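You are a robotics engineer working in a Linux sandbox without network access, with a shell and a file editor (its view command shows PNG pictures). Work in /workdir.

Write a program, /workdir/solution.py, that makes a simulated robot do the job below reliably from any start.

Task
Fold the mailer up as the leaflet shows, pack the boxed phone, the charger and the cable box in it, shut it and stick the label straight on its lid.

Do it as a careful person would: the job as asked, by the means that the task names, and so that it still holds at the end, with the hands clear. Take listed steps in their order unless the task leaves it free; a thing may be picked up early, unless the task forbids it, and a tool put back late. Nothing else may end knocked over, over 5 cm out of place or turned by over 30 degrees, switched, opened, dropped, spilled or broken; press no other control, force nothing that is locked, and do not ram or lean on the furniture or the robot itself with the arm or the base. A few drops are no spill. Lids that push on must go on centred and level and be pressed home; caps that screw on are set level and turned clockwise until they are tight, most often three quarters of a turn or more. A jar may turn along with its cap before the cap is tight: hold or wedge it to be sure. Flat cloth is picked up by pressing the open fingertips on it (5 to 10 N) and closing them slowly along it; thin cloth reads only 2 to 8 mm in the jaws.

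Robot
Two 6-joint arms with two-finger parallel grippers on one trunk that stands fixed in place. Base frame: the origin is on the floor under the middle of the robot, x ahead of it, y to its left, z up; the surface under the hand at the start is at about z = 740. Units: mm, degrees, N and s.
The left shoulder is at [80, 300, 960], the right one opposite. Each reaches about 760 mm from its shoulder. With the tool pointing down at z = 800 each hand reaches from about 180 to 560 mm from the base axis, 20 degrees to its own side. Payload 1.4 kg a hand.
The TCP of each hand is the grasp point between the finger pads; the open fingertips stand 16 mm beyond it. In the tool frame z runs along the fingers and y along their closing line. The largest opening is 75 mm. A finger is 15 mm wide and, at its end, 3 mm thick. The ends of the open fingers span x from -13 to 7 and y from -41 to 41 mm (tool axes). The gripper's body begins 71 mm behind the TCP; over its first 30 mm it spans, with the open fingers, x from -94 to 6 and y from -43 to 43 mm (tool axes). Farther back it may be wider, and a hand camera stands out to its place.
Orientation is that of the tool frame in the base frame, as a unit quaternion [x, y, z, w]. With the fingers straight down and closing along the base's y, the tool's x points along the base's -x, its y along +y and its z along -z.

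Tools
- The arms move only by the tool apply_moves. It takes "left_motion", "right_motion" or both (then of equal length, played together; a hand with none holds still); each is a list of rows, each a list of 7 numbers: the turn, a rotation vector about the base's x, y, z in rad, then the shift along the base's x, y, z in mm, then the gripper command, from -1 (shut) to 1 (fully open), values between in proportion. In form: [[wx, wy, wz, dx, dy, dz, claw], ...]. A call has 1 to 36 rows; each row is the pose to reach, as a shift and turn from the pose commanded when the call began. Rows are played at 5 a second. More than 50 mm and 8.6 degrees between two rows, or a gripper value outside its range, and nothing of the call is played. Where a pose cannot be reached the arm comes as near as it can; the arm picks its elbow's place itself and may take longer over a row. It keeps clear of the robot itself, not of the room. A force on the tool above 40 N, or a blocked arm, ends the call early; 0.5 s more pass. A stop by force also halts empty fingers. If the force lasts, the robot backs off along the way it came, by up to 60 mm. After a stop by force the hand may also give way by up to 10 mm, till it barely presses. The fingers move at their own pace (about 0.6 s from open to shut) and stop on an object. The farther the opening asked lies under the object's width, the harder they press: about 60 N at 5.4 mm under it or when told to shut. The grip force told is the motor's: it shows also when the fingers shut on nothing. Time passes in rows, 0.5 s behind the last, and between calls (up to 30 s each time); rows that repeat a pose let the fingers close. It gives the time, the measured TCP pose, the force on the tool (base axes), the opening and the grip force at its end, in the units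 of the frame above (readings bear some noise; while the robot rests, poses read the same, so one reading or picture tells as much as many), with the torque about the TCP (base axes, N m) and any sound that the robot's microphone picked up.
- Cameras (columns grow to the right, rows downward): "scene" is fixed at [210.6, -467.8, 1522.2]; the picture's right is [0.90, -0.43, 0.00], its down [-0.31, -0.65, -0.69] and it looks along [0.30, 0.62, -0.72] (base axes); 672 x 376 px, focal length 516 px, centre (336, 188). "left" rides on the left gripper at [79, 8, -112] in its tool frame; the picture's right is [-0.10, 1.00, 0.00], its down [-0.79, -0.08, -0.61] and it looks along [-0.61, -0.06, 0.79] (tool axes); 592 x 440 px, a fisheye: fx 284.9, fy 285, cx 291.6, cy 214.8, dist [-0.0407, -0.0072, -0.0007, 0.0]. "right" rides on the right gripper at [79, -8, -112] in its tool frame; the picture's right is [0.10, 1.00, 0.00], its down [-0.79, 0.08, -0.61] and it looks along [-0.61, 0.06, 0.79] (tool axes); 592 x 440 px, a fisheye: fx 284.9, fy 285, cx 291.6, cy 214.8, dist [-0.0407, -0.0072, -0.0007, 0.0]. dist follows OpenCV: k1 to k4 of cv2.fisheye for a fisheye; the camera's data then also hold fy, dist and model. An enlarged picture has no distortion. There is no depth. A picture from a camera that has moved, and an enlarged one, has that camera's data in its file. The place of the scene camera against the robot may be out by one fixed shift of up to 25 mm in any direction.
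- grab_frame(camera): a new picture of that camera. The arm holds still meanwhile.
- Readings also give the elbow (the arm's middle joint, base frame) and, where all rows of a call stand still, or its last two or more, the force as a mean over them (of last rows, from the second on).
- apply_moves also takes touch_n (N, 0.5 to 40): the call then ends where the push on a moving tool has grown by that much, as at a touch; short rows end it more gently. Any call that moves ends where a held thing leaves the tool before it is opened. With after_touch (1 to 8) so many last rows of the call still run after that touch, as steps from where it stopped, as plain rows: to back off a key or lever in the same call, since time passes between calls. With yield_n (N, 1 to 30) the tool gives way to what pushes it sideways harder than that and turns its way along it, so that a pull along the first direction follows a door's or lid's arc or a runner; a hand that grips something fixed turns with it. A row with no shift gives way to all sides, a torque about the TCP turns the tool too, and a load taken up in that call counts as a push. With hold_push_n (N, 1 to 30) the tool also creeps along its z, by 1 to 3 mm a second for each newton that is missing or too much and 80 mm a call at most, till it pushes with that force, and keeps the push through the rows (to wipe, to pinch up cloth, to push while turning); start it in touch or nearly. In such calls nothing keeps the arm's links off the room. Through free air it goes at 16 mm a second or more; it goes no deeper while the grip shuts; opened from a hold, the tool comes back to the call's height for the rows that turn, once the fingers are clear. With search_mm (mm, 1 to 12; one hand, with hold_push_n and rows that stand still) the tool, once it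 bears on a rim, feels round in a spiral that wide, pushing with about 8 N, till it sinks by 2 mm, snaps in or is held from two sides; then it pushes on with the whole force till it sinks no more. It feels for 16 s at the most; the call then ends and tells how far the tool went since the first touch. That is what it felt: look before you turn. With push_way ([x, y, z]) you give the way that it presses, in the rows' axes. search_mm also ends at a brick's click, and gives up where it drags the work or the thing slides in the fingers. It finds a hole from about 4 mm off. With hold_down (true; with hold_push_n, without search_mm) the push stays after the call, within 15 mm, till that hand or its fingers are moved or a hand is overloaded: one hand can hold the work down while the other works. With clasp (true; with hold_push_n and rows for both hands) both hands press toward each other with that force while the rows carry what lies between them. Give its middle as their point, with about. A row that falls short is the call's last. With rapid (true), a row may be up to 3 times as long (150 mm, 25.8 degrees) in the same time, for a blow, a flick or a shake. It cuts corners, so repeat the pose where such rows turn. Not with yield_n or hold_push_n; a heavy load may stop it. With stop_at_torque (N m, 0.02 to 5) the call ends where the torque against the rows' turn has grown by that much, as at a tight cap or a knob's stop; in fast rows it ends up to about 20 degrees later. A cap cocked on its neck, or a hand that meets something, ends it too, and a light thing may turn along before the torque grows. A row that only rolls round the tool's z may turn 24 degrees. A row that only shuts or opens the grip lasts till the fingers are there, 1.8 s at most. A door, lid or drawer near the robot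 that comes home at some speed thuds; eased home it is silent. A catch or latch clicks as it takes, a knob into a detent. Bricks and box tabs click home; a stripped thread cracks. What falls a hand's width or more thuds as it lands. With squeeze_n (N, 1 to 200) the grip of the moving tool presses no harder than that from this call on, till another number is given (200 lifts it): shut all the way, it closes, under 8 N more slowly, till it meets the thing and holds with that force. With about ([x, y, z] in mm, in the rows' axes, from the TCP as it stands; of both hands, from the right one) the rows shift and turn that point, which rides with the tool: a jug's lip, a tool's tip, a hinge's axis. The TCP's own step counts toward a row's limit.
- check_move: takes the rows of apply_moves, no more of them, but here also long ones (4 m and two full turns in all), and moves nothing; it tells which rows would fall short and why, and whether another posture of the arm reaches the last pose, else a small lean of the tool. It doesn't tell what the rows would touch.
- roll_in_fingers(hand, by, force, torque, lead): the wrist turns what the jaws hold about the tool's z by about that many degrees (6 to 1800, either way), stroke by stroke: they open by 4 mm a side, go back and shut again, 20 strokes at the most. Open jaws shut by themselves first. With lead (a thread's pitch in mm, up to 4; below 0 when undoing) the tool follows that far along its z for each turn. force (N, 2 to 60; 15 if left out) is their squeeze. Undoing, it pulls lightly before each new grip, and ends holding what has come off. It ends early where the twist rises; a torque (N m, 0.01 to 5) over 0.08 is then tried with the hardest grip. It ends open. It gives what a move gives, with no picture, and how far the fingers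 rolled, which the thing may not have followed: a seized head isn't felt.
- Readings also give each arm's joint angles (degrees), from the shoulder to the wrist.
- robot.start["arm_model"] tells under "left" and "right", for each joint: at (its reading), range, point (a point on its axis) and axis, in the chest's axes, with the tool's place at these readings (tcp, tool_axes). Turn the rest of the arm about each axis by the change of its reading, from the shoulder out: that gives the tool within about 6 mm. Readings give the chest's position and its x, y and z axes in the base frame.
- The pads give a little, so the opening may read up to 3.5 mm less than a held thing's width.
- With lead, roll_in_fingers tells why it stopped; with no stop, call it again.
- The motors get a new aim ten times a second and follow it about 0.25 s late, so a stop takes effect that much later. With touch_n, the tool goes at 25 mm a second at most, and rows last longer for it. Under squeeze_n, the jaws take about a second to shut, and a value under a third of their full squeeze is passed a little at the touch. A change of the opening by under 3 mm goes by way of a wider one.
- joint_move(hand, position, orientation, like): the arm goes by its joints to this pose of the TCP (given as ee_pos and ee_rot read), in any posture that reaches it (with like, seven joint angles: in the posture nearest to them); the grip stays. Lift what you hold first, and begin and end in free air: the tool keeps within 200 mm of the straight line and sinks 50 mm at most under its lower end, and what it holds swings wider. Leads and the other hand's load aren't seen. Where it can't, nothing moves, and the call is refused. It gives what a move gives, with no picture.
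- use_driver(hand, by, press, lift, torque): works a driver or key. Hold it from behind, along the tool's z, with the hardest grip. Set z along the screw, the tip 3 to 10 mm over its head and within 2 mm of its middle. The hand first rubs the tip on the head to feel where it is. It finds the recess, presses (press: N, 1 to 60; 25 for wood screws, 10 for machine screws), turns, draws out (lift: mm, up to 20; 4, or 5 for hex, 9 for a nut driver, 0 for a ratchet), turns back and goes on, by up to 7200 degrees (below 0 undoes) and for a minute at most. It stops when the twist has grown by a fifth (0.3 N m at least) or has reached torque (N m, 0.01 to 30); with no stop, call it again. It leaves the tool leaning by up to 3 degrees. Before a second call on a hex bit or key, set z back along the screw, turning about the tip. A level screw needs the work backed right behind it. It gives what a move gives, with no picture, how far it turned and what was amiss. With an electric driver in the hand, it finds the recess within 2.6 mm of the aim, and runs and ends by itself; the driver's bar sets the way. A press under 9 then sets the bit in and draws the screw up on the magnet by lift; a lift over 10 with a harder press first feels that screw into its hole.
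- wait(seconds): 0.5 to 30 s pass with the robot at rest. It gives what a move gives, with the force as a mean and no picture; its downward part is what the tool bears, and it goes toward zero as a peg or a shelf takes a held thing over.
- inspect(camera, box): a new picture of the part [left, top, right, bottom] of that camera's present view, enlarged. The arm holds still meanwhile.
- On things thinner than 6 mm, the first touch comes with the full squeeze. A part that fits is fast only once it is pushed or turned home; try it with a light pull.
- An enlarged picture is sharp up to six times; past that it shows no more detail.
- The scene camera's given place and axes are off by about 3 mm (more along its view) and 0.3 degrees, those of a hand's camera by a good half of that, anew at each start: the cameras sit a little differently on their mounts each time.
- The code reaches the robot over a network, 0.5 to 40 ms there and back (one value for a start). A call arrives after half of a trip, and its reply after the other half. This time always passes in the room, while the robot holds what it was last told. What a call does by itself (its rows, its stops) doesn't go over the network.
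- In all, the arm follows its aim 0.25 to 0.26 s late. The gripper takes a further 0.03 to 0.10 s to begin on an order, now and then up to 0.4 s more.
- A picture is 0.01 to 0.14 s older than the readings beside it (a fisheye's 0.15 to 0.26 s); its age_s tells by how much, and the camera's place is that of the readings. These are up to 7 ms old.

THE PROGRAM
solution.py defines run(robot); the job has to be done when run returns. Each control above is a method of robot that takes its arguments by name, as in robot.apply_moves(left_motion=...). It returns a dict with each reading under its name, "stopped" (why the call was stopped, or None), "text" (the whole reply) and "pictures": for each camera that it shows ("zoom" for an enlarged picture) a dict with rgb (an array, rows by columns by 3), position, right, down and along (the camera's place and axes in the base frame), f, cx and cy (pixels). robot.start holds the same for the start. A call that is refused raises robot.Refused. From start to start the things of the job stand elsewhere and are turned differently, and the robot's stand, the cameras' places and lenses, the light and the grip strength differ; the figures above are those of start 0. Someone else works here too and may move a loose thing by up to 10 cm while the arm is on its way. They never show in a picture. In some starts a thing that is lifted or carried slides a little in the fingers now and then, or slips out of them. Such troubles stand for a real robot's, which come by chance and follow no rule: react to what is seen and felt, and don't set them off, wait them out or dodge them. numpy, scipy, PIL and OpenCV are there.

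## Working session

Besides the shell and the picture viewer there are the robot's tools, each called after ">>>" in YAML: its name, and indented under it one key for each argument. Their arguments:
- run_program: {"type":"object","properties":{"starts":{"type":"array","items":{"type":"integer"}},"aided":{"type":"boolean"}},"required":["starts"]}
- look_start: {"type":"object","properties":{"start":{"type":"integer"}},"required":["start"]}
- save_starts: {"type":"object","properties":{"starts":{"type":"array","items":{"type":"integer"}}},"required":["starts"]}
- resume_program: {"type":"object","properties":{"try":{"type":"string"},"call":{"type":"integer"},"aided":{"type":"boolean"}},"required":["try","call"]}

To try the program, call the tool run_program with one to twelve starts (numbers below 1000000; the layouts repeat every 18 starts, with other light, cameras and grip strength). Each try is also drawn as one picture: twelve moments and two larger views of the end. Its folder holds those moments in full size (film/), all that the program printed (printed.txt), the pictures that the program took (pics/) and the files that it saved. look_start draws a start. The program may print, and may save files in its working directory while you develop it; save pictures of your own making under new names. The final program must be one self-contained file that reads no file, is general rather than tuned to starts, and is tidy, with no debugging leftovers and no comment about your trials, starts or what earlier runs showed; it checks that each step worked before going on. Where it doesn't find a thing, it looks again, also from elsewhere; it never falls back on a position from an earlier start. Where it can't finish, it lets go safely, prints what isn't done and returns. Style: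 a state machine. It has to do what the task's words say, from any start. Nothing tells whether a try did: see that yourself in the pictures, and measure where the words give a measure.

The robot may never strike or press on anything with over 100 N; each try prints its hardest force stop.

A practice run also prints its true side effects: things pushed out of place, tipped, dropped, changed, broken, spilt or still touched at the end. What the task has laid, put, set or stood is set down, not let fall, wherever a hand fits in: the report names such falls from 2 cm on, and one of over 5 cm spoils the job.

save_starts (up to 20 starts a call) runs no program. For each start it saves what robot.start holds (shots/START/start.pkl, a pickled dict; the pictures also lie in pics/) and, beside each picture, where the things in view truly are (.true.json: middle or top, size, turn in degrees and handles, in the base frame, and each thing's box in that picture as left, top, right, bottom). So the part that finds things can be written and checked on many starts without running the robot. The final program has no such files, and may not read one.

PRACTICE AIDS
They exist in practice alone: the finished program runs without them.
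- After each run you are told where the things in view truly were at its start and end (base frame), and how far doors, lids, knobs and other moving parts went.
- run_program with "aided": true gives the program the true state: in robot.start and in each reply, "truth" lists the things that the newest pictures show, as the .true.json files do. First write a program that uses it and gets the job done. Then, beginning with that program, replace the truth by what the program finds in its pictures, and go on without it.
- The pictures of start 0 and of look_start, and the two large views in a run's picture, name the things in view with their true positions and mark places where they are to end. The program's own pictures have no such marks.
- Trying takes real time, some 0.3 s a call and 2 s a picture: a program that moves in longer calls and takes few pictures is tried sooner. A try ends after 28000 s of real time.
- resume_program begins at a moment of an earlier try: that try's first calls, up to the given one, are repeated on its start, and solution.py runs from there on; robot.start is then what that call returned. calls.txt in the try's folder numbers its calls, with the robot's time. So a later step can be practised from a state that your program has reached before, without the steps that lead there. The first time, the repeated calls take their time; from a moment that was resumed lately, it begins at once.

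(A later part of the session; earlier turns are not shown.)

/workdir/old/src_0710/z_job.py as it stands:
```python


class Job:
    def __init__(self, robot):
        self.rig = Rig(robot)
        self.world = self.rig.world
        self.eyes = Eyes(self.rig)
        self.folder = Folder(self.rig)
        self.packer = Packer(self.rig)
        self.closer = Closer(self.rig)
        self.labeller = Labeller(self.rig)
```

```bash
cd /workdir; wc -l src/*.py; cat src/z_job.py src/k_move.py
```

```text
   304 src/a_geom.py
    96 src/b_arm.py
   187 src/c_room.py
   284 src/d_world.py
   303 src/e_rig.py
   265 src/f_eyes.py
   441 src/g_fold.py
    44 src/h_pack.py
   120 src/i_shut.py
    71 src/j_label.py
   111 src/k_move.py
   173 src/z_job.py
  2399 total

# ---------------------------------------------------------------- the job

def on_bench(middle, spread):
    """How ill places suit work that wants the mailer square, lid away from the robot, about so far ahead."""
    return lambda yaw, x, y: (wrap(yaw + 90) / 7) ** 2 + ((x - middle) / spread) ** 2 + (y / 130) ** 2


def flap_at_hand(yaw, x, y):
    """How ill places suit the raising of the back wall by the flap."""
    flap_x, flap_y = x - 255 * np.sin(np.radians(yaw)), y + 255 * np.cos(np.radians(yaw))
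    far = np.hypot(flap_x - 80, np.abs(flap_y) - 300)
    return (np.maximum(far - 480, 0) / 25) ** 2 + (np.maximum(310 - flap_x, 0) / 15) ** 2 + (np.maximum(x - 480, 0) / 30) ** 2


class Job:
    """The state machine. The state follows from how the mailer is seen to be; each state works, then looks."""

    TRIES = 4

    def __init__(self, robot):
        self.rig = Rig(robot)
        self.world = self.rig.world
        self.eyes = Eyes(self.rig)
        self.mover = Mover(self.rig, self.eyes)
        self.folder = Closer(self.rig)
        self.packer = Packer(self.rig)
        self.labeller = Labeller(self.rig)
        self.done = set()
        self.tries = collections.Counter()

    def state(self):
        angles = self.world.angles
        if "survey" not in self.done:
            return ("survey",)
        if angles["back"] < 45:
            return ("raise_back",) if angles["flap"] > 7 or angles["back"] > 7 else ("lift_flap",)
        if angles["front"] < 9:
            return ("lift_front",)
        if "crimp" not in self.done:
            return ("crimp_back",)
        if angles["front"] < 77:
            return ("raise_front",)
        return None

    def step(self, name, *arguments):
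        getattr(self, name)(*arguments)

    def run(self):
        while state := self.state():
            self.tries[state] += 1
            if self.tries[state] > self.TRIES:
                return
            self.step(*state)

    def arranged(self, plan, unfit, room):
        """Slide the mailer to where plan() gives a low cost, unless it is there; returns what else plan gives."""
        world, loose = self.world, [name for name in GOODS if name not in self.done]
        for _ in range(8):
            here, found = world.place, []
            for route in itertools.islice(self.mover.routes(unfit, loose, room), 7):
                world.x[30:33] = route[-1]
                cost, *ways = plan()
                world.x[30:33] = here
                found.append((cost + 3 * len(found), route, ways))
                if min(item[0] for item in found) < 22 + 6 * len(found):
                    break
            cost, route, ways = min(found, key=lambda item: item[0], default=(np.inf, None, None))
            if cost >= PROHIBITIVE:
                raise Trouble("there is no place with room for this")
            if len(route) == 1:
                return ways
            self.mover.slide(route)
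        raise Trouble("the mailer does not get to its place")

    def approach(self, way):
        """Take a hand to the start of its way, and look at the mailer from there."""
        before = self.world.mailer
        self.rig.travel(way.hand, way.stops)
        self.eyes.track([self.rig.view(way.hand)])
        if np.any(np.array(gap(before, self.world.mailer)) > (25, 8)):
            raise Trouble("the mailer has been moved")

    def survey(self):
        eyes = self.eyes
        views = eyes.look_round(50.0 * (self.tries["survey",] > 1))
        eyes.find_blank(views)
        eyes.calibrate()
        for view in views[:-1]:
            view.rest[:] = 0
            self.world.aim(view, 2)
        missing = [name for name in GOODS if not eyes.find_good(views, name) and name not in self.rig.boxes]
        if not eyes.find_label(views) and "label" not in self.rig.boxes:
            missing.append("label")
        eyes.find_room(views)
        if missing:
            raise Trouble("not found: " + ", ".join(missing))
        self.done.add("survey")

    def lift(self, name, plan):
        """Prise a panel up a little, so that a finger gets under its edge."""
        for tilt in (15, 38)[int(self.world.angles[name] > 3):]:
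            way = plan(tilt)
            if way.cost >= PROHIBITIVE:
                raise Trouble(f"the {name} is out of reach")
            self.approach(way)
            self.folder.prise(way, name, 2 if tilt < 20 else 5)
            self.world.expect(name, crease_rest(1.05 * tilt) + 2, 4)
            self.world.loosen(2, 7)
        self.eyes.review(way.hand, **{name: (0, 30)})

    def back_plan(self):
        folder, pairs = self.folder, []
        for edge in (((80, 256), (74, 274)), ((-80, 256), (-74, 274)), ((-55, 280), (55, 280))):
            pairs.append(folder.two_handed(*folder.push_plan("back", "flap", edge, 118, 24, {"lid": 12, "flap": 6})))
            if pairs[-1][0] < 12:
                break
        return min(pairs, key=lambda pair: pair[0])

    def lift_flap(self):
        def prising(tilt):
            return self.folder.prise_way("flap", [(-50, 50)], 51.7, 5, tilt)

        def plan():
            cost, flap = prising(38).cost, self.world.angles["flap"]
            if cost < PROHIBITIVE:
                self.world.x[World.HINGE["flap"]] = 15
                cost += self.back_plan()[0]
                self.world.x[World.HINGE["flap"]] = flap
            return (cost,)
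        self.arranged(plan, flap_at_hand, [(0, 290, 0)])
        self.lift("flap", prising)

    def push_held(self, name, work, hold, seconds):
        self.approach(hold)
        self.folder.hold(hold)
        self.approach(work)
        self.folder.push(work, name, seconds)
        self.folder.release()

    def raise_back(self):
        work, hold = self.arranged(self.back_plan, flap_at_hand, [(0, 290, 0)])
        self.push_held("back", work, hold, 5)
        self.eyes.review(work.hand, back=(0, 90), lid=(-6, 30), flap=(0, 45))

    def lift_front(self):
        def prising(tilt):
            return self.folder.prise_way("front", [(-80, -22), (22, 80)], 58.8, 5, tilt)
        self.arranged(lambda: (prising(38).cost,), on_bench(385, 16), [(0, -120, 0)])
        self.lift("front", prising)

    def crimp_back(self):
        folder = self.folder
        work, hold = self.arranged(lambda: folder.two_handed(*folder.crimp_plan(146), held=(0, 5)), on_bench(380, 22), [(0, 150, 0)])
        self.approach(hold)
        folder.hold(hold)
        self.approach(work)
        folder.crimp(work, 8)
        self.eyes.review(work.hand, back=(60, 96), lid=(-33, 21), flap=(-6, 30))
        if self.world.angles["back"] > 79:
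            self.done.add("crimp")

    def raise_front(self):
        def plan():
            pairs = []
            for hand, s in SIDE.items():
                pairs.append(self.folder.two_handed(*self.folder.push_plan("front", "front", ((50 * s, -116.3), (35 * s, -116.3)), 147, 15), [hand]))
                if pairs[-1][0] < 12:
                    break
            return min(pairs, key=lambda pair: pair[0])
        work, hold = self.arranged(plan, on_bench(390, 20), [(0, -140, 0)])
        self.push_held("front", work, hold, 8)
        self.eyes.review(work.hand, front=(0, 99))

# ---------------------------------------------------------------- finding room for the work

class Mover(Hands):
    """Slides the mailer over the table, to where the next piece of work can be reached and has room."""

    STEPS = vec(10, 15, 15)                                 # between the places that are tried: yaw, x, y
    PRESS = 9.0

    def __init__(self, rig, eyes):
        super().__init__(rig)
        self.eyes = eyes

    def distances(self, names):
        """A map of how far the things named are from what slides over the table."""
        gaps = [np.full(TABLE_GRID.shape[:2], 999.0)]
        for G, half in (self.rig.boxes[name] for name in names if name in self.rig.boxes):
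            gaps += [box_distance(apply(inverse(G), TABLE_GRID + (self.world.table + z) * UP), 0, half) for z in (10, 40, 75)]
        return np.min(gaps, 0).astype(np.float32)

    def hindrance(self, places, loose, room):
        """For each of the places, how much harder it is to pass than bare table, and what it lacks of room for the hands
        at the points room. The loose goods can be pushed aside, if it must be."""
        world, (near, left) = self.world, self.eyes.table_edges
        hard = np.min([self.distances(("feeder", "label", "leaflet"))] + [gaps for _, gaps in self.rig.clutter], 0)
        soft = self.distances(loose)
        frames = panel_frames(np.eye(4), world.angles)
        rim = np.concatenate([apply(frames[name], EDGE_AT[(EDGE_PANEL == k) & (EDGE_ACROSS != SLOT)][::4]) for k, name in enumerate(NAMES)])
        turns, shifts = about(2, places[:, 0]).astype(np.float32), np.insert(places[:, None, 1:], 2, 0, -1).astype(np.float32)
        P, beside = (np.float32(points) @ turns.transpose(0, 2, 1) + shifts for points in (rim, room))
        low = rim[:, 2] < 30
        from_hard, from_soft = on_map(hard, P).min(1), on_map(soft, P[:, low]).min(1)
        overhang = np.maximum(near - P[:, low, 0].min(1), P[:, low, 1].max(1) - left)
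        footing = np.minimum(np.minimum(places[:, 1], P[..., 0].mean(1)) - near, left - places[:, 2] - 60)
        crossbar = (P[..., 0] - np.where(rim[:, 2] > 50, 170, 105)).min(1)
        passing = 12 * ramp(from_hard, 28, 4) ** 2 + 20 * np.maximum(4 - from_hard, 0) + 5 * ramp(from_soft, 14, 2) + 0.3 * np.maximum(-from_soft, 0)
        passing += ramp(overhang, 20, 120) + 200 * ramp(footing, 45, 15) ** 2 + 200 * ramp(crossbar, 15, -10) ** 2
        return passing, 12 * ramp(on_map(hard, beside).min(1), 40, -10) + 4 * ramp(on_map(soft, beside).min(1), 25, 0)

    def routes(self, unfit, loose, room):
        """Ways over the table, the best first, to places that differ. unfit(yaw, x, y) tells how ill places suit the work."""
        here = self.world.place
        lines = [here[k] + step * np.arange(np.ceil((low - here[k]) / step), (high - here[k]) / step)
                 for k, (step, low, high) in enumerate(zip(self.STEPS, (here[0] - 180, min(215, here[1]), min(-225, here[2])),
                                                           (here[0] + 179, max(570, here[1] + 1), max(225, here[2] + 1))))]
        places = np.stack(np.meshgrid(*lines, indexing="ij"), -1)
        index, places = np.arange(places[..., 0].size).reshape(places.shape[:3]), places.reshape(-1, 3)
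        passing, lack = self.hindrance(places, loose, room)
        links = []
        for step in list(itertools.product((-1, 0, 1), repeat=3))[14:]:
            inner = tuple(slice(max(-s, 0), n - max(s, 0)) for s, n in zip(step[1:], index.shape[1:]))
            a, b = (grid[(slice(None), *inner)].ravel() for grid in (index, np.roll(index, np.negative(step), (0, 1, 2))))
            links.append((a, b, np.linalg.norm(step * vec(0.2, 0.12, 0.12)) * (1 + (passing[a] + passing[b]) / 2)))
        a, b, length = map(np.concatenate, zip(*links))
        start = np.argmin(np.abs(places - here).sum(1))
        effort, before = csgraph.dijkstra(csr_matrix((length, (a, b)), (len(places),) * 2), False, start, True)
        cost = effort + passing + lack + unfit(wrap(places[:, 0]), *places[:, 1:].T) + 2.5 * (effort > 0)
        while cost.min() < 250:
            path = [np.argmin(cost)]
            while path[-1] != start:
                path.append(before[path[-1]])
            route = places[path[::-1]]
            route[:, 0] = np.unwrap(route[:, 0], period=360)
            yield route
            off = places - route[-1]
            cost[np.hypot(wrap(off[:, 0]) / 25, np.linalg.norm(off[:, 1:], axis=1) / (40 if len(route) > 1 else 10)) < 1] = np.inf

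    def sliding_way(self, route):
        """A way to take the mailer along a route: by open fingertips pressed on its base or, once its walls stand, pinched by the front one."""
        world, walled = self.world, self.world.angles["front"] > 75

        def build(flip, u, v, roll, lean):
            if walled:
                F = inverse(world.mailer) @ world.frames()["front"]
                L, wide, grip, touch = F @ tip_at(vec(0.7 * u, -92, 0), axes((np.tan(np.radians(lean)), 1, 0), flip * UP)), 28, 0, ("front",)
                own = (u / 60) ** 2
            else:
                L = on_toe(vec(u, v, HALF_CARD), yaw_turn(roll) @ turn((0, lean, 0)) @ axes(-UP, (0, flip, 0)))
                wide, grip, touch = 64, 64, ("base", *(name for name in HINGES if PANELS[name]["parent"] == "base" and world.angles[name] < 5))
                own = shortfall((88, 55) - np.abs(apply(L, [(1, y, 16) for y in (-34, 34)])[:, :2]), 0, 10) + (u * u + v * v) / 5000
            places = [world.place, *route[2:-1:2], route[-1]]
            stops = [Stop(standing(place, world.table + HALF_CARD) @ L, grip, shape={"place": tuple(place)}, touch=touch) for place in places]
            own += shortfall([apply(stop.T, TIP)[0] - self.eyes.table_edges[0] for stop in stops], 0, 45) * (not walled)
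            return own + (lean / 25) ** 2, [shifted(stops[0], 55, wide)] + stops + [shifted(stops[-1], 55, wide)]
        return self.best_way(build, [(-60, 60), (-40, 40), (-90, 90), (-35, 35)], count=30)

    def slide(self, route):
        """Take the mailer along as much of a route as one grip can."""
        rig, world = self.rig, self.world
        route = route[:14]
        while (way := self.sliding_way(route)).cost >= 40:
            if len(route) <= 2:
                raise Trouble("the mailer cannot be slid from where it is")
            route = route[:max(2, 2 * len(route) // 3)]
        rig.travel(way.hand, way.stops)
        self.eyes.track([rig.view(way.hand)])
        above, first, *stops, clear = way.build()
        down = -self.PRESS * UP
        if first.grip:
            self.land(way.hand, Stop(first.T, first.grip, down))
            pulls = [0.3 * self.PRESS * (b.T[:3, 3] - a.T[:3, 3]) / max(gap(a.T, b.T)[0], 0.7 * gap(a.T, b.T)[1]) for a, b in zip([first] + stops, stops)]
            rig.go(way.hand, [sunk(stop, down + pull) for stop, pull in zip(stops, pulls)], 70, 2)
            rig.go(way.hand, [shifted(stops[-1], 0), shifted(stops[-1], 8 * UP)], 25)
        else:
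            rig.go(way.hand, [shifted(first, 0, above.grip)], 80)
            rig.follow({way.hand: [first]}, 5)
            rig.go(way.hand, stops, 80)
            rig.follow({way.hand: [shifted(stops[-1], 0, clear.grip)]}, 3)
        rig.go(way.hand, [clear], 100)
        world.x[30:33] = route[-1]
        self.eyes.review(way.hand, (5, 15))
```

```bash
cd /workdir; cat src/g_fold.py
```

```text
# ---------------------------------------------------------------- handgrips

def leaning(first, a, second, b):
    """Direction from fingertips to wrist, a and b degrees off the upright toward two level directions."""
    return unit(UP + first * np.tan(np.radians(a)) + second * np.tan(np.radians(b)))


def on_toe(p, R, y=0.0):
    """Tool pose that puts the lower corner of a finger's end at p; y is that finger's place on the closing line."""
    return tip_at(p + UP * 1.7 * abs(R[2, 1]) * (y == 0), R, vec(1 - 5.5 * np.clip(R[2, 0] / 0.15, -1, 1), y, 16))


def shifted(stop, by, grip=None):
    """The stop without its press, moved by a vector, or by so many millimetres back along the fingers."""
    shift = by if np.ndim(by) else -by * stop.T[:3, 2]
    return Stop(pose(stop.T[:3, 3] + shift, stop.T[:3, :3]), stop.grip if grip is None else grip, shape=stop.shape, touch=stop.touch)


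def sunk(stop, press):
    """The stop a little under the surface that it lies on, so that the joints' friction is taken up downward."""
    return Stop(pose(stop.T[:3, 3] - 3 * UP, stop.T[:3, :3]), stop.grip, press, torque=stop.torque)


def crease_rest(fold):
    """The angle that a crease springs back to once it has been held at a fold for some seconds."""
    return max(0.63 * (fold - 11), 0)


def crease_fold(rest):
    return rest / 0.63 + 11


def crease_moment(name, rest, angle):
    """What it takes, in N mm, to bend a crease from its rest: it is soft up to its former fold, and yields from there.
    Folded far over, a wall bears on the side panels with its ears."""
    poly, panel = PANELS[name]["poly"], PANELS[name]
    at_crease = poly[np.abs((poly - panel["hinge"][:2]) @ panel["out"][:2]) < 0.5]
    strength = 1.15 if name.startswith(("top", "inner")) else 1.9
    moment = strength * np.ptp(at_crease @ panel["axis"][:2]) * np.clip((angle - rest) / max(crease_fold(rest) - rest, 17), 0, 1)
    return moment + (name in ("front", "back")) * np.clip(30 * (angle - 132), 0, 500)


def hinge_line(frames, name):
    """A point on a crease, and the direction about which it folds."""
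    return apply(frames[name], PANELS[name]["hinge"]), frames[name][:3, :3] @ PANELS[name]["axis"]


class Way:
    """A rated way for one hand. build() gives its stops for the mailer's newest known place."""

    def __init__(self, hand, build, stops, posture, cost):
        self.hand, self.build, self.stops, self.posture, self.cost = hand, build, stops, posture, cost
        self.told = self.held = None

    def part(self, first, last):
        """The same way with only some of its stops to be kept clear."""
        pick = slice(first, last)
        return Way(self.hand, self.build, self.stops[pick], Posture(self.posture.arm, self.posture.q[pick], self.posture.opening[pick, 0]), self.cost)


class Hands:
    """Plans ways for the hands, and lets one of them hold the mailer down while the other works."""

    HOLD_FORCE = 18.0

    def __init__(self, rig):
        self.rig, self.world = rig, rig.world
        self.holding = self.holding_press = None

    def tip(self, hand):
        return apply(self.world.tool(hand), TIP)

    def best_way(self, build, bounds, hands=HANDS, beside=None, count=60):
        """The best way, of either hand and either roll, that build(flip, *x) -> (cost, stops) gives within bounds.
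        beside(way) tells what it costs to take it together with a way of the other hand."""
        found, clouds = [], {}
        for hand, flip in itertools.product(hands, (1, -1)):
            def cost(x, hand=hand, flip=flip):
                own, stops = build(flip, *x)
                rated, posture = self.rig.rate(hand, stops, clouds)
                way = Way(hand, lambda: build(flip, *x)[1], stops, posture, own + rated)
                return way.cost + (beside(way) if beside else 0), way
            known = self.rig.known[build.__qualname__, hand, flip]
            found.append(search(cost, bounds, self.rig.rng, count, min([item[0] for item in found], default=np.inf), known[-8:]))
            if found[-1][0] < PROHIBITIVE:
                known.append(found[-1][2])
        return min(found, key=lambda item: item[0])[1]

    def crowding(self, work, hold):
        """Cost of a way of work taken while the other hand stays at the end of its way."""
        if max(work.cost, hold.cost) >= PROHIBITIVE:
            return 2 * PROHIBITIVE
        work.told = work.told or self.rig.commanded(work.hand, work.stops)
        hold.held = hold.held or (Posture(self.rig.arms[hold.hand], hold.posture.q[-1], 0), self.rig.commanded(hold.hand, hold.stops[-1:]))
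        cost = shortfall(work.posture.from_arm(hold.held[0]), 4, 20) + shortfall(work.told.from_arm(hold.held[1]), 12, 35)
        if hold.stops[-1].touch[0] != "base":
            return cost
        M = inverse(self.world.mailer)
        at, force = apply(M, [apply(stop.T, TIP) for stop in work.stops]), np.array([M[:3, :3] @ stop.press for stop in work.stops])
        foot, down = apply(M, apply(hold.stops[-1].T, TIP)), self.HOLD_FORCE - force[:, 2]
        moment = cross(at - foot, force)
        pressure = foot[:2] + moment[:, [1, 0]] * (1, -1) / down[:, None]
        return cost + shortfall((125, 57) - np.abs(pressure), -8, 15) + shortfall(32 - np.abs(moment[:, 2]) / down, -8, 20)

    def hold_way(self, work):
        """The best way to press shut fingers on the base while the other hand takes a way of work."""
        shapes = list({tuple(stop.shape.items()): stop.shape for stop in work.stops}.values())
        under = ("base",) + tuple(name for name in ("outerL", "outerR") if self.world.angles[name] < 6 and name not in shapes[-1])
        span = [(108 if name in under else 80) * s for name, s in (("outerL", -1), ("outerR", 1))]

        def build(flip, u, v, a, b, roll):
            M = self.world.mailer
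            T = on_toe(apply(M, (u, v, HALF_CARD)), axes(-leaning(M[:3, 0], a, M[:3, 1], b), flip * polar(roll)))
            down = [Stop(T, press=-self.HOLD_FORCE * UP, shape=shape, touch=under) for shape in shapes]
            return (a * a + b * b) / 2500 + 3 * (82 < abs(u) < 97), [shifted(shifted(down[0], 8 * UP), 70)] + down
        return self.best_way(build, [span, (-45, 45), (-48, 48), (-40, 40), (-90, 90)], [OTHER[work.hand]],
                             lambda way: self.crowding(work, way), 120)

    def two_handed(self, build, bounds, hands=HANDS, held=(0, None), holder=None):
        """The best pair of a way of work and a way to hold the mailer during the held ones of its stops, with their cost.
        holder(work) finds the latter; it presses on the base unless another is given."""
        pairs = []
        for work in sorted((self.best_way(build, bounds, [hand]) for hand in hands), key=lambda way: way.cost):
            for _ in range(3):
                if work.cost >= min([PROHIBITIVE] + [pair[0] - 2 for pair in pairs]):
                    break
                hold = (holder or self.hold_way)(work.part(*held))
                pairs.append((work.cost + hold.cost + self.crowding(work.part(*held), hold), work, hold))
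                if pairs[-1][0] > work.cost + 5:
                    work = self.best_way(build, bounds, [work.hand], lambda way: self.crowding(way.part(*held), hold))
                    pairs.append((work.cost + hold.cost + self.crowding(work.part(*held), hold), work, hold))
                if pairs[-1][0] < 12:
                    return min(pairs, key=lambda pair: pair[0])
        return min(pairs, key=lambda pair: pair[0], default=(PROHIBITIVE, None, None))

    def land(self, hand, stop, settle=False):
        """Set the fingertips down gently at a stop, then take up its press."""
        self.rig.go(hand, [shifted(stop, 5.5 * UP)], 45)
        if settle:
            self.rig.settle(hand, 1.2, 3)
        self.rig.go(hand, [shifted(stop, -3 * UP), sunk(stop, stop.press)], 10)

    def hold(self, way):
        above, down = way.build()[:2]
        self.rig.go(way.hand, [shifted(down, 16 * UP)], 100)
        self.land(way.hand, down)
        self.grasped(way.hand)

    def grasped(self, hand):
        """From now on this hand holds the mailer, with the press that it has."""
        self.holding, self.holding_press = hand, self.rig.here(hand).press
        self.rig.busy.add(hand)

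    def pinch(self, way):
        """Take hold of the mailer by a wall."""
        above, round_it, shut = way.build()[:3]
        self.rig.go(way.hand, [round_it], 80)
        self.rig.follow({way.hand: [shifted(shut, 0)]}, 5)
        self.rig.go(way.hand, [shut], 20)
        self.grasped(way.hand)
        for name, angle in shut.shape.items():
            self.world.expect(name, angle, 2)

    def release(self):
        if self.holding:
            down = self.rig.here(self.holding)
            if self.rig.arms[self.holding].opening > 1:
                self.rig.go(self.holding, [shifted(down, 0), shifted(down, 0, 30), shifted(down, 70, 30)], 90)
            else:
                self.rig.go(self.holding, [shifted(down, 0), shifted(down, 8 * UP), shifted(shifted(down, 8 * UP), 70)], 90)
        self.rig.busy.discard(self.holding)
        self.holding = None

    def braced(self, hand, stops, speed):
        """Take the working hand through its stops; the holding hand pushes back against its sideways press."""
        rows = {hand: self.rig.densify(hand, stops, speed)}
        if self.holding:
            down = self.rig.here(self.holding)
            rows[self.holding] = [Stop(down.T, 0, self.holding_press - (0.75, 0.75, 0) * row.press) for row in rows[hand]]
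        self.rig.follow(rows)

    def drive(self, hand, stops, speed=50.0):
        """Take the working hand through its stops. The press grows and falls with the fingertip's lag, and the hand goes
        on only when that is small. Returns the last stop that it reached."""
        share, k = 0.6, 0
        for _ in range(len(stops) + 9):
            stop, way = stops[k], unit(stops[k].press)
            self.braced(hand, [Stop(stop.T, stop.grip, share * stop.press)], speed)
            lag, planned = (apply(stop.T, TIP) - self.tip(hand)) @ way, max(np.linalg.norm(stop.press), 1.5)
            if k == len(stops) - 1 and lag < 3:
                return stop
            if lag > 25:
                break
            share = np.clip(share + 0.7 * lag * (self.rig.force_for(hand, way) @ way) / planned, 0.3, min(3, 22 / planned))
            k = min(k + (lag < 5), len(stops) - 1)
        return stops[max(k - 1, 0)]

    def steer(self, hand, stops, most, speed=45.0):
        """Take a hand through its stops against forces that are not well known: what it misses each by is turned into
        more press, up to most newtons. Returns how far it stays from the last."""
        extra = np.zeros(3)
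        for stop in stops:
            for _ in range(4):
                self.rig.go(hand, [Stop(stop.T, stop.grip, stop.press + extra, torque=stop.torque)], speed)
                miss = apply(stop.T, TIP) - self.tip(hand)
                extra += 0.7 * self.rig.force_for(hand, miss)
                extra *= most / max(np.linalg.norm(extra), most)
                if np.linalg.norm(miss) < 4:
                    break
        return np.linalg.norm(miss)

    def pause(self, seconds):
        self.rig.take(self.rig.robot.wait(seconds=seconds))


class Folder(Hands):
    """The handgrips that fold the mailer's panels."""

    def prise_way(self, name, places, length, slack, tilt):
        """A way to raise a panel that lies on the table with one open gripper: one fingertip stands behind the crease,
        the other squeezes against a cut edge, length from it, and the hand tilts. places are ranges along the crease."""
        world, panel = self.world, PANELS[name]

        def build(flip, side, f, lean):
            frames, rest = world.frames(), max(world.angles[name], 0)
            F, (low, high) = frames[panel["parent"]], places[min(int(side), len(places) - 1)]
            out, axis = F[:3, :3] @ panel["out"], F[:3, :3] @ panel["axis"]
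            reach = length * polar(rest)[0] + HALF_CARD * polar(rest)[1]
            behind = min(10.0, 75 - slack - reach)
            span = behind + reach
            foot = apply(F, panel["hinge"] + np.abs(panel["axis"]) * (low + (high - low) * f) - behind * panel["out"]) + HALF_CARD * UP
            touch = tuple(NAMES[k] for k in panel["carries"]) + (panel["parent"], "base", "outerL", "outerR")

            def stop(angle, width, grip, down, moment):
                R = turn(axis * (angle - 2.5)) @ axes(-leaning(axis, lean, out, 0), flip * out)
                T = on_toe(foot, R, -flip * (width / 2 + 1))
                torque = cross(foot - apply(T, TIP), -down * UP) + axis * moment
                return Stop(T, grip, -down * UP, {name: rest + angle * span / reach}, touch, torque)
            landing = stop(0, span + slack, span + slack, 18, -250)
            tilted = [stop(a, span, span, 24, 1.2 * crease_moment(name, rest, rest + 1.15 * a)) for a in np.linspace(0, tilt, 5)]
            return (lean / 14) ** 2, [shifted(landing, 22 * UP), landing] + tilted
        return self.best_way(build, [(0, len(places)), (0, 1), (-25, 25)], count=30)

    def prise(self, way, name, seconds):
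        """The fingers close only so far that the standing one cannot slide over the crease.
        Where they meet no edge, they land again a little farther in."""
        rig, hand = self.rig, way.hand
        stops = way.build()
        least, squeeze = stops[-1].grip - 14, 15 if name == "front" else 12
        inward = unit((stops[-1].T[:3, 3] - stops[2].T[:3, 3]) * (1, 1, 0))
        for step in (0, 5, 10):
            landing, *tilted = [Stop(shifted(stop, step * inward).T, stop.grip, stop.press, torque=stop.torque) for stop in stops[1:]]
            tilted = [Stop(stop.T, least, stop.press, torque=stop.torque) for stop in tilted]
            self.land(hand, landing, settle=True)
            rig.follow({hand: [Stop(rig.here(hand).T, least, landing.press, torque=landing.torque)]}, 6, squeeze_n=squeeze)
            if rig.arms[hand].squeeze > 3:
                break
            rig.go(hand, [shifted(landing, 6 * UP, least)], 40)
        rig.go(hand, tilted, 22)
        self.pause(seconds)
        rig.go(hand, tilted[-2:1:-1], 40)
        rig.follow({hand: [shifted(tilted[2], 0, landing.grip)]}, 3, squeeze_n=200)
        rig.go(hand, [shifted(tilted[2], 25, landing.grip)], 70)

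    def push_plan(self, name, on, edge, last, overlap, flex=None, drag=0.0):
        """What folds the crease name to the angle last with shut fingers, which reach behind an edge of the panel on.
        flex gives the angles by which the creases between the two give way meanwhile. With drag, the fingers
        draw the panel down by so many millimetres beyond a right angle."""
        world, ends = self.world, (vec(*edge[0], 0), vec(*edge[1], 0))
        across = cross(UP, unit(ends[1] - ends[0]))
        across *= np.sign((PANELS[on]["poly"].mean(0) - edge[0]) @ across[:2])

        def build(flip, f, a, b, roll):
            rest = world.angles[name]
            angles = np.linspace(rest, last, int((last - rest) / 14) + 2)
            moments = np.array([crease_moment(name, rest, angle) for angle in angles])
            shapes = [{name: angle, **{k: world.angles[k] + give * moment / moments[-1] for k, give in (flex or {}).items()}}
                      for angle, moment in zip(angles, moments)]
            F = np.array([world.frames(**shape)[on] for shape in shapes])
            at, inward, normal = F[:, :3, :3] @ (ends[0] + (ends[1] - ends[0]) * f) + F[:, :3, 3], F[:, :3, :3] @ across, F[:, :3, 2]
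            ahead = unit((inward[0] + normal[0]) * (1, 1, 0))
            R = axes(-leaning(-ahead, a, cross(UP, ahead), b), flip * yaw_turn(roll) @ ahead)
            facing, deep = normal @ R[:, 2], inward @ R[:, 2]
            along = units(R[:, 2] - np.maximum(facing, 0)[:, None] * (normal - inward))
            contact = units(normal * np.where(facing < 0, deep, 1)[:, None] - inward * np.minimum(facing, 0)[:, None])
            riding = np.clip((0.95 - (contact * normal).sum(1)) / 0.3, 0, 1)
            room = np.clip((at[:, 2] - world.table - 5) / np.maximum(-along[:, 2], 0.01), 1.0, overlap)
            p = at + along * (room + (room[0] - room) * riding)[:, None]
            p, shift = self.bearing(F, on, p, R, -contact)
            way = units(contact + normal * 0.8 + inward * 0.4 * (1 - riding)[:, None])
            centre, axis = hinge_line(world.frames(), name)
            force = way * (moments / np.maximum(cross(p - centre, way) @ axis, 20))[:, None]
            sinking = drag * np.clip((angles - 80) / (last - 80), 0, 1)[:, None] * UP
            p, force = p - sinking, force - sinking / 6
            stops = [Stop(tip_at(tip, R), 0, press, shape, (on,)) for tip, press, shape in zip(p, force, shapes)]
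            ready = shifted(stops[0], -10 * unit(contact[0] * (1, 1, 0.3)))
            cost = ((shift / 10) ** 2).mean()
            cost += shortfall((along * inward).sum(1), 0.3, 0.7) + shortfall((contact * normal).sum(1), 0.2, 0.6)
            return cost + shortfall(p[:, 2] - world.table, 2, 4) + 10 * bool(drag) * shortfall(p[-1, 2] - world.table, 8, 13), [shifted(ready, 35), ready] + stops
        return build, [(0, 1), (-55, 62), (-55, 55), (-90, 90)]

    @staticmethod
    def bearing(F, name, p, R, away):
        """Fingertip places, moved from p along away, at which the gripper just touches a panel; how far they moved."""
        P = (CARD_POINTS[name] @ F[:, :3, :3].transpose(0, 2, 1) + (F[:, :3, 3] - p)[:, None]) @ R + TIP
        step, shift = (away @ R)[:, None], np.full(len(p), 50.0)
        for _ in range(5):
            shift = np.maximum(shift - gripper_distance(P - step * shift[:, None, None], 0).min(1) + HALF_CARD, 3)
        return p + away * shift[:, None], shift

    def push(self, way, name, seconds):
        rig, hand = self.rig, way.hand
        above, ready, *stops = way.build()
        rig.go(hand, [ready, shifted(stops[0], 0)], 60)
        reached = self.drive(hand, stops[1:])
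        self.pause(seconds)
        rest = max(crease_rest(reached.shape[name]), self.world.angles[name])
        back = [stop for stop in stops[::-1] if rest - 30 < stop.shape[name] <= reached.shape[name]]
        self.braced(hand, [shifted(stop, 0) for stop in back] + [shifted(back[-1], 45)], 90)
        self.world.expect(name, rest, 8)

    def on_lid(self, flip, u, lean, **shape):
        """The tool's pose when it reaches over the tuck flap, as deep as its lean allows, and pinches the lid."""
        F = self.world.frames(**shape)["lid"]
        v = 287 - polar(abs(lean)) @ (87, -6, 0)
        return F @ tip_at(vec(u, v, 0), axes((np.tan(np.radians(lean)), -1, 0), flip * UP))

    def crimp_plan(self, last):
        """What folds the half raised back wall to the angle last: the hand draws the lid upright, pinches it from above
        and pushes it down, so that the wall folds under it and the lid is left leaning back, out of the way."""
        world = self.world

        def build(flip, u, reaching, lean):
            rest, back = world.angles["back"], world.mailer[:3, 1]

            def stop(wall, lid, slant=None, grip=0):
                shape = {"back": wall, "lid": lid}
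                T, frames = self.on_lid(flip, u, lean, **shape), world.frames(**shape)
                if slant is None:
                    return Stop(T, grip, shape=shape, touch=("lid", "flap"))
                (crease, axis), foot, way = hinge_line(frames, "lid"), hinge_line(frames, "back")[0], slant * back - UP
                bent = np.clip(18 * lid, -320, 320)
                moment = crease_moment("back", rest, wall) - bent
                force, arm = (0.95 if wall == last else 0.7) * way * moment / (cross(crease - foot, way) @ axis), crease - apply(T, TIP)
                return Stop(T, grip, force, shape, ("lid", "flap"), axis * bent + cross(arm - axis * (arm @ axis), force))

            def fork(behind, below, **shape):
                edge = apply(world.frames(**shape)["flap"], (u, 280, 0))
                return Stop(tip_at(edge - back * behind + R[:, 2] * below, R), 75, shape=shape, touch=("lid", "flap"))
            R = self.on_lid(flip, u, reaching, back=90, lid=0)[:3, :3]
            upright = max(rest, 85)
            stops = [stop(*step) for step in ((98, 0, -1), (112, -8, -0.3), (128, -20, -0.1), (138, -30, 0), (last, -38, 0.1))]
            left = {"back": crease_rest(last), "lid": -crease_rest(36)}
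            taking = [fork(20, -18), fork(20, 35), stop(upright, 90 - upright, grip=24)]
            leaving = [stop(left["back"] + 5, -12), fork(-8, 35, **left), fork(-8, -18, **left)]
            return (u / 50) ** 2 + (reaching / 30) ** 2 + (lean / 12) ** 2, taking + stops + leaving
        return build, [(-55, 55), (-35, 35), (-25, 25)]

    def crimp(self, way, seconds):
        rig, hand = self.rig, way.hand
        above, fork, taken, *stops, upright, loose, clear = way.build()
        rig.go(hand, [fork, taken], 90)
        rig.follow({hand: [shifted(taken, 0, 0)]}, 5)
        self.braced(hand, stops[:2], 45)
        self.release()
        rig.make_room(hand, stops)
        rig.go(hand, stops[2:], 40)
        self.pause(seconds)
        rig.go(hand, [Stop(stop.T, 0, stop.press / 3, torque=stop.torque / 3) for stop in stops[-2:0:-1]] + [upright], 60)
        rig.go(hand, [shifted(upright, 0, 24), loose, clear], 110)
        for name, angle in clear.shape.items():
            self.world.expect(name, angle, 8)

    # Rolling a side over: the leading fingertip's u and height, the opening, the share of the hand's outward lean,
    # the press outward and down, and the three creases.
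    ROLL = [(228, 32, 0, 1, 0, 0, (14, 0, 0)), (195, 30, 0, 1, 0, 0, (26, 0, 0)), (172, 66, 0, 1, -0.6, -0.5, (42, 0, 0)),
            (147, 88, 0, 0.95, -0.6, -0.3, (60, 0, 0)), (122, 98, 0, 0.8, -0.6, 0, (77, 0, 0)), (98, 101, 0, 0.65, -0.8, 0, (90, 0, 0)),
            (80, 98, 10, 0.5, -0.9, 0.8, (90, 25, 0)), (64, 87, 40, 0.35, -0.4, 1.5, (90, 52, 0)), (56, 70, 62, 0.15, 0.3, 2, (90, 80, 0)),
            (55, 54, 60, 0, 0.6, 2.5, (90, 90, 10)), (58, 42, 52, 0, 0.4, 2.5, (90, 90, 30)), (62, 29, 46, 0, 0.4, 2.5, (90, 90, 48)),
            (66, 16, 40, 0, 0.4, 2, (90, 90, 62)), (78, 17, 22, 0, 0, 0, (90, 90, 76)), (88, 21, 10, 0, 0, 0, (90, 90, 90))]

    def roll_plan(self, end):
        """What rolls a side over the ears: one finger pushes it up from below and takes the inner wall round and down,
        while the other comes down outside the outer wall, till the two pinch the double wall."""
        s, names = SIGN[end], ("outer" + end, "top" + end, "inner" + end)
        touch = names + ("front ear" + end, "back ear" + end)

        def build(flip, v, forward, outward):
            M = self.world.mailer
            out, stops = s * M[:3, 0], []
            for u, height, grip, lean, across, down, angles in self.ROLL:
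                R = axes(-leaning(-M[:3, 1], forward * (0.3 + 0.7 * lean), out, outward * lean), flip * out)
                T = tip_at(apply(M, (s * u, v, height)), R, vec(1, -flip * grip / 2, 16))
                stops.append(Stop(T, grip, across * out - down * UP, dict(zip(names, angles)), touch))
            done = shifted(stops[-1], 0, 36)
            cost = ((v + 5) / 25) ** 2 + ((forward - 10) / 20) ** 2 + ((outward - 46) / 6) ** 2
            return cost, [shifted(stops[0], 60)] + stops + [done, shifted(done, 70)]
        return build, [(-30, 10), (-10, 30), (36, 54)]

    def tilted(self, stop, end, angle):
        """A stop of the hand that pinches the mailer, when it has tipped the end up by an angle."""
        M = self.world.mailer
        D = twist([*(-SIGN[end] * angle * M[:3, 1]), 0, 0, 0], apply(M, (-SIGN[end] * 97, 0, -HALF_CARD)))
        return Stop(D @ stop.T, 0, -2 * UP, stop.shape, NAMES)

    def pinch_plan(self, end):
        """What holds the mailer by its front wall, well away from one end, and can tip that end up."""
        s = SIGN[end]

        def build(flip, u, lean):
            shape = {"front": 87}
            F, tip = self.world.frames()["front"], vec(-s * u, -88, 0)
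            L = tip_at(tip, axes((s * np.tan(np.radians(lean)), 1, 0), flip * UP))
            round_it = Stop(F @ L, 30, touch=("front",))
            shut = Stop(self.world.frames(**shape)["front"] @ L, 0, -10 * UP, shape, ("front",))
            return ((lean - 20) / 25) ** 2 + ((u - 40) / 25) ** 2, [shifted(round_it, 60), round_it, shut, self.tilted(shut, end, 14), shut]
        return build, [(20, 70), (0, 45)]

    def roll(self, way, end):
        rig, hand, holder = self.rig, way.hand, self.holding
        above, *stops, loose, clear = way.build()
        held = rig.here(holder)
        rig.go(holder, [self.tilted(held, end, angle) for angle in (0, 14)], 60)
        rig.go(hand, stops[:2], 80)
        rig.go(holder, [self.tilted(held, end, 0), held], 50)
        rig.heard = ""
        for stop in stops[2:-1]:
            self.braced(hand, [stop], 50)
        rig.follow({hand: [shifted(stops[-1], 0, 0)]}, 3)
        rig.go(hand, [Stop(stops[-1].T, 0, -28 * UP)], 20)
        for grip in rig.arms[hand].opening - vec(1.2, 0.7, 0.4, 0.1):
            home = "click" in rig.heard
            rig.follow({hand: [Stop(stops[-1].T, g, -28 * UP) for g in (0, 0, grip)]}, 3)
            if home:
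                break
        rig.go(hand, [shifted(stops[-1], 0, 0)], 20)
        rig.follow({hand: [loose]}, 3, squeeze_n=200)
        rig.go(hand, [clear], 90)
        for name in loose.shape:
            self.world.expect(name, 90, 4)
```

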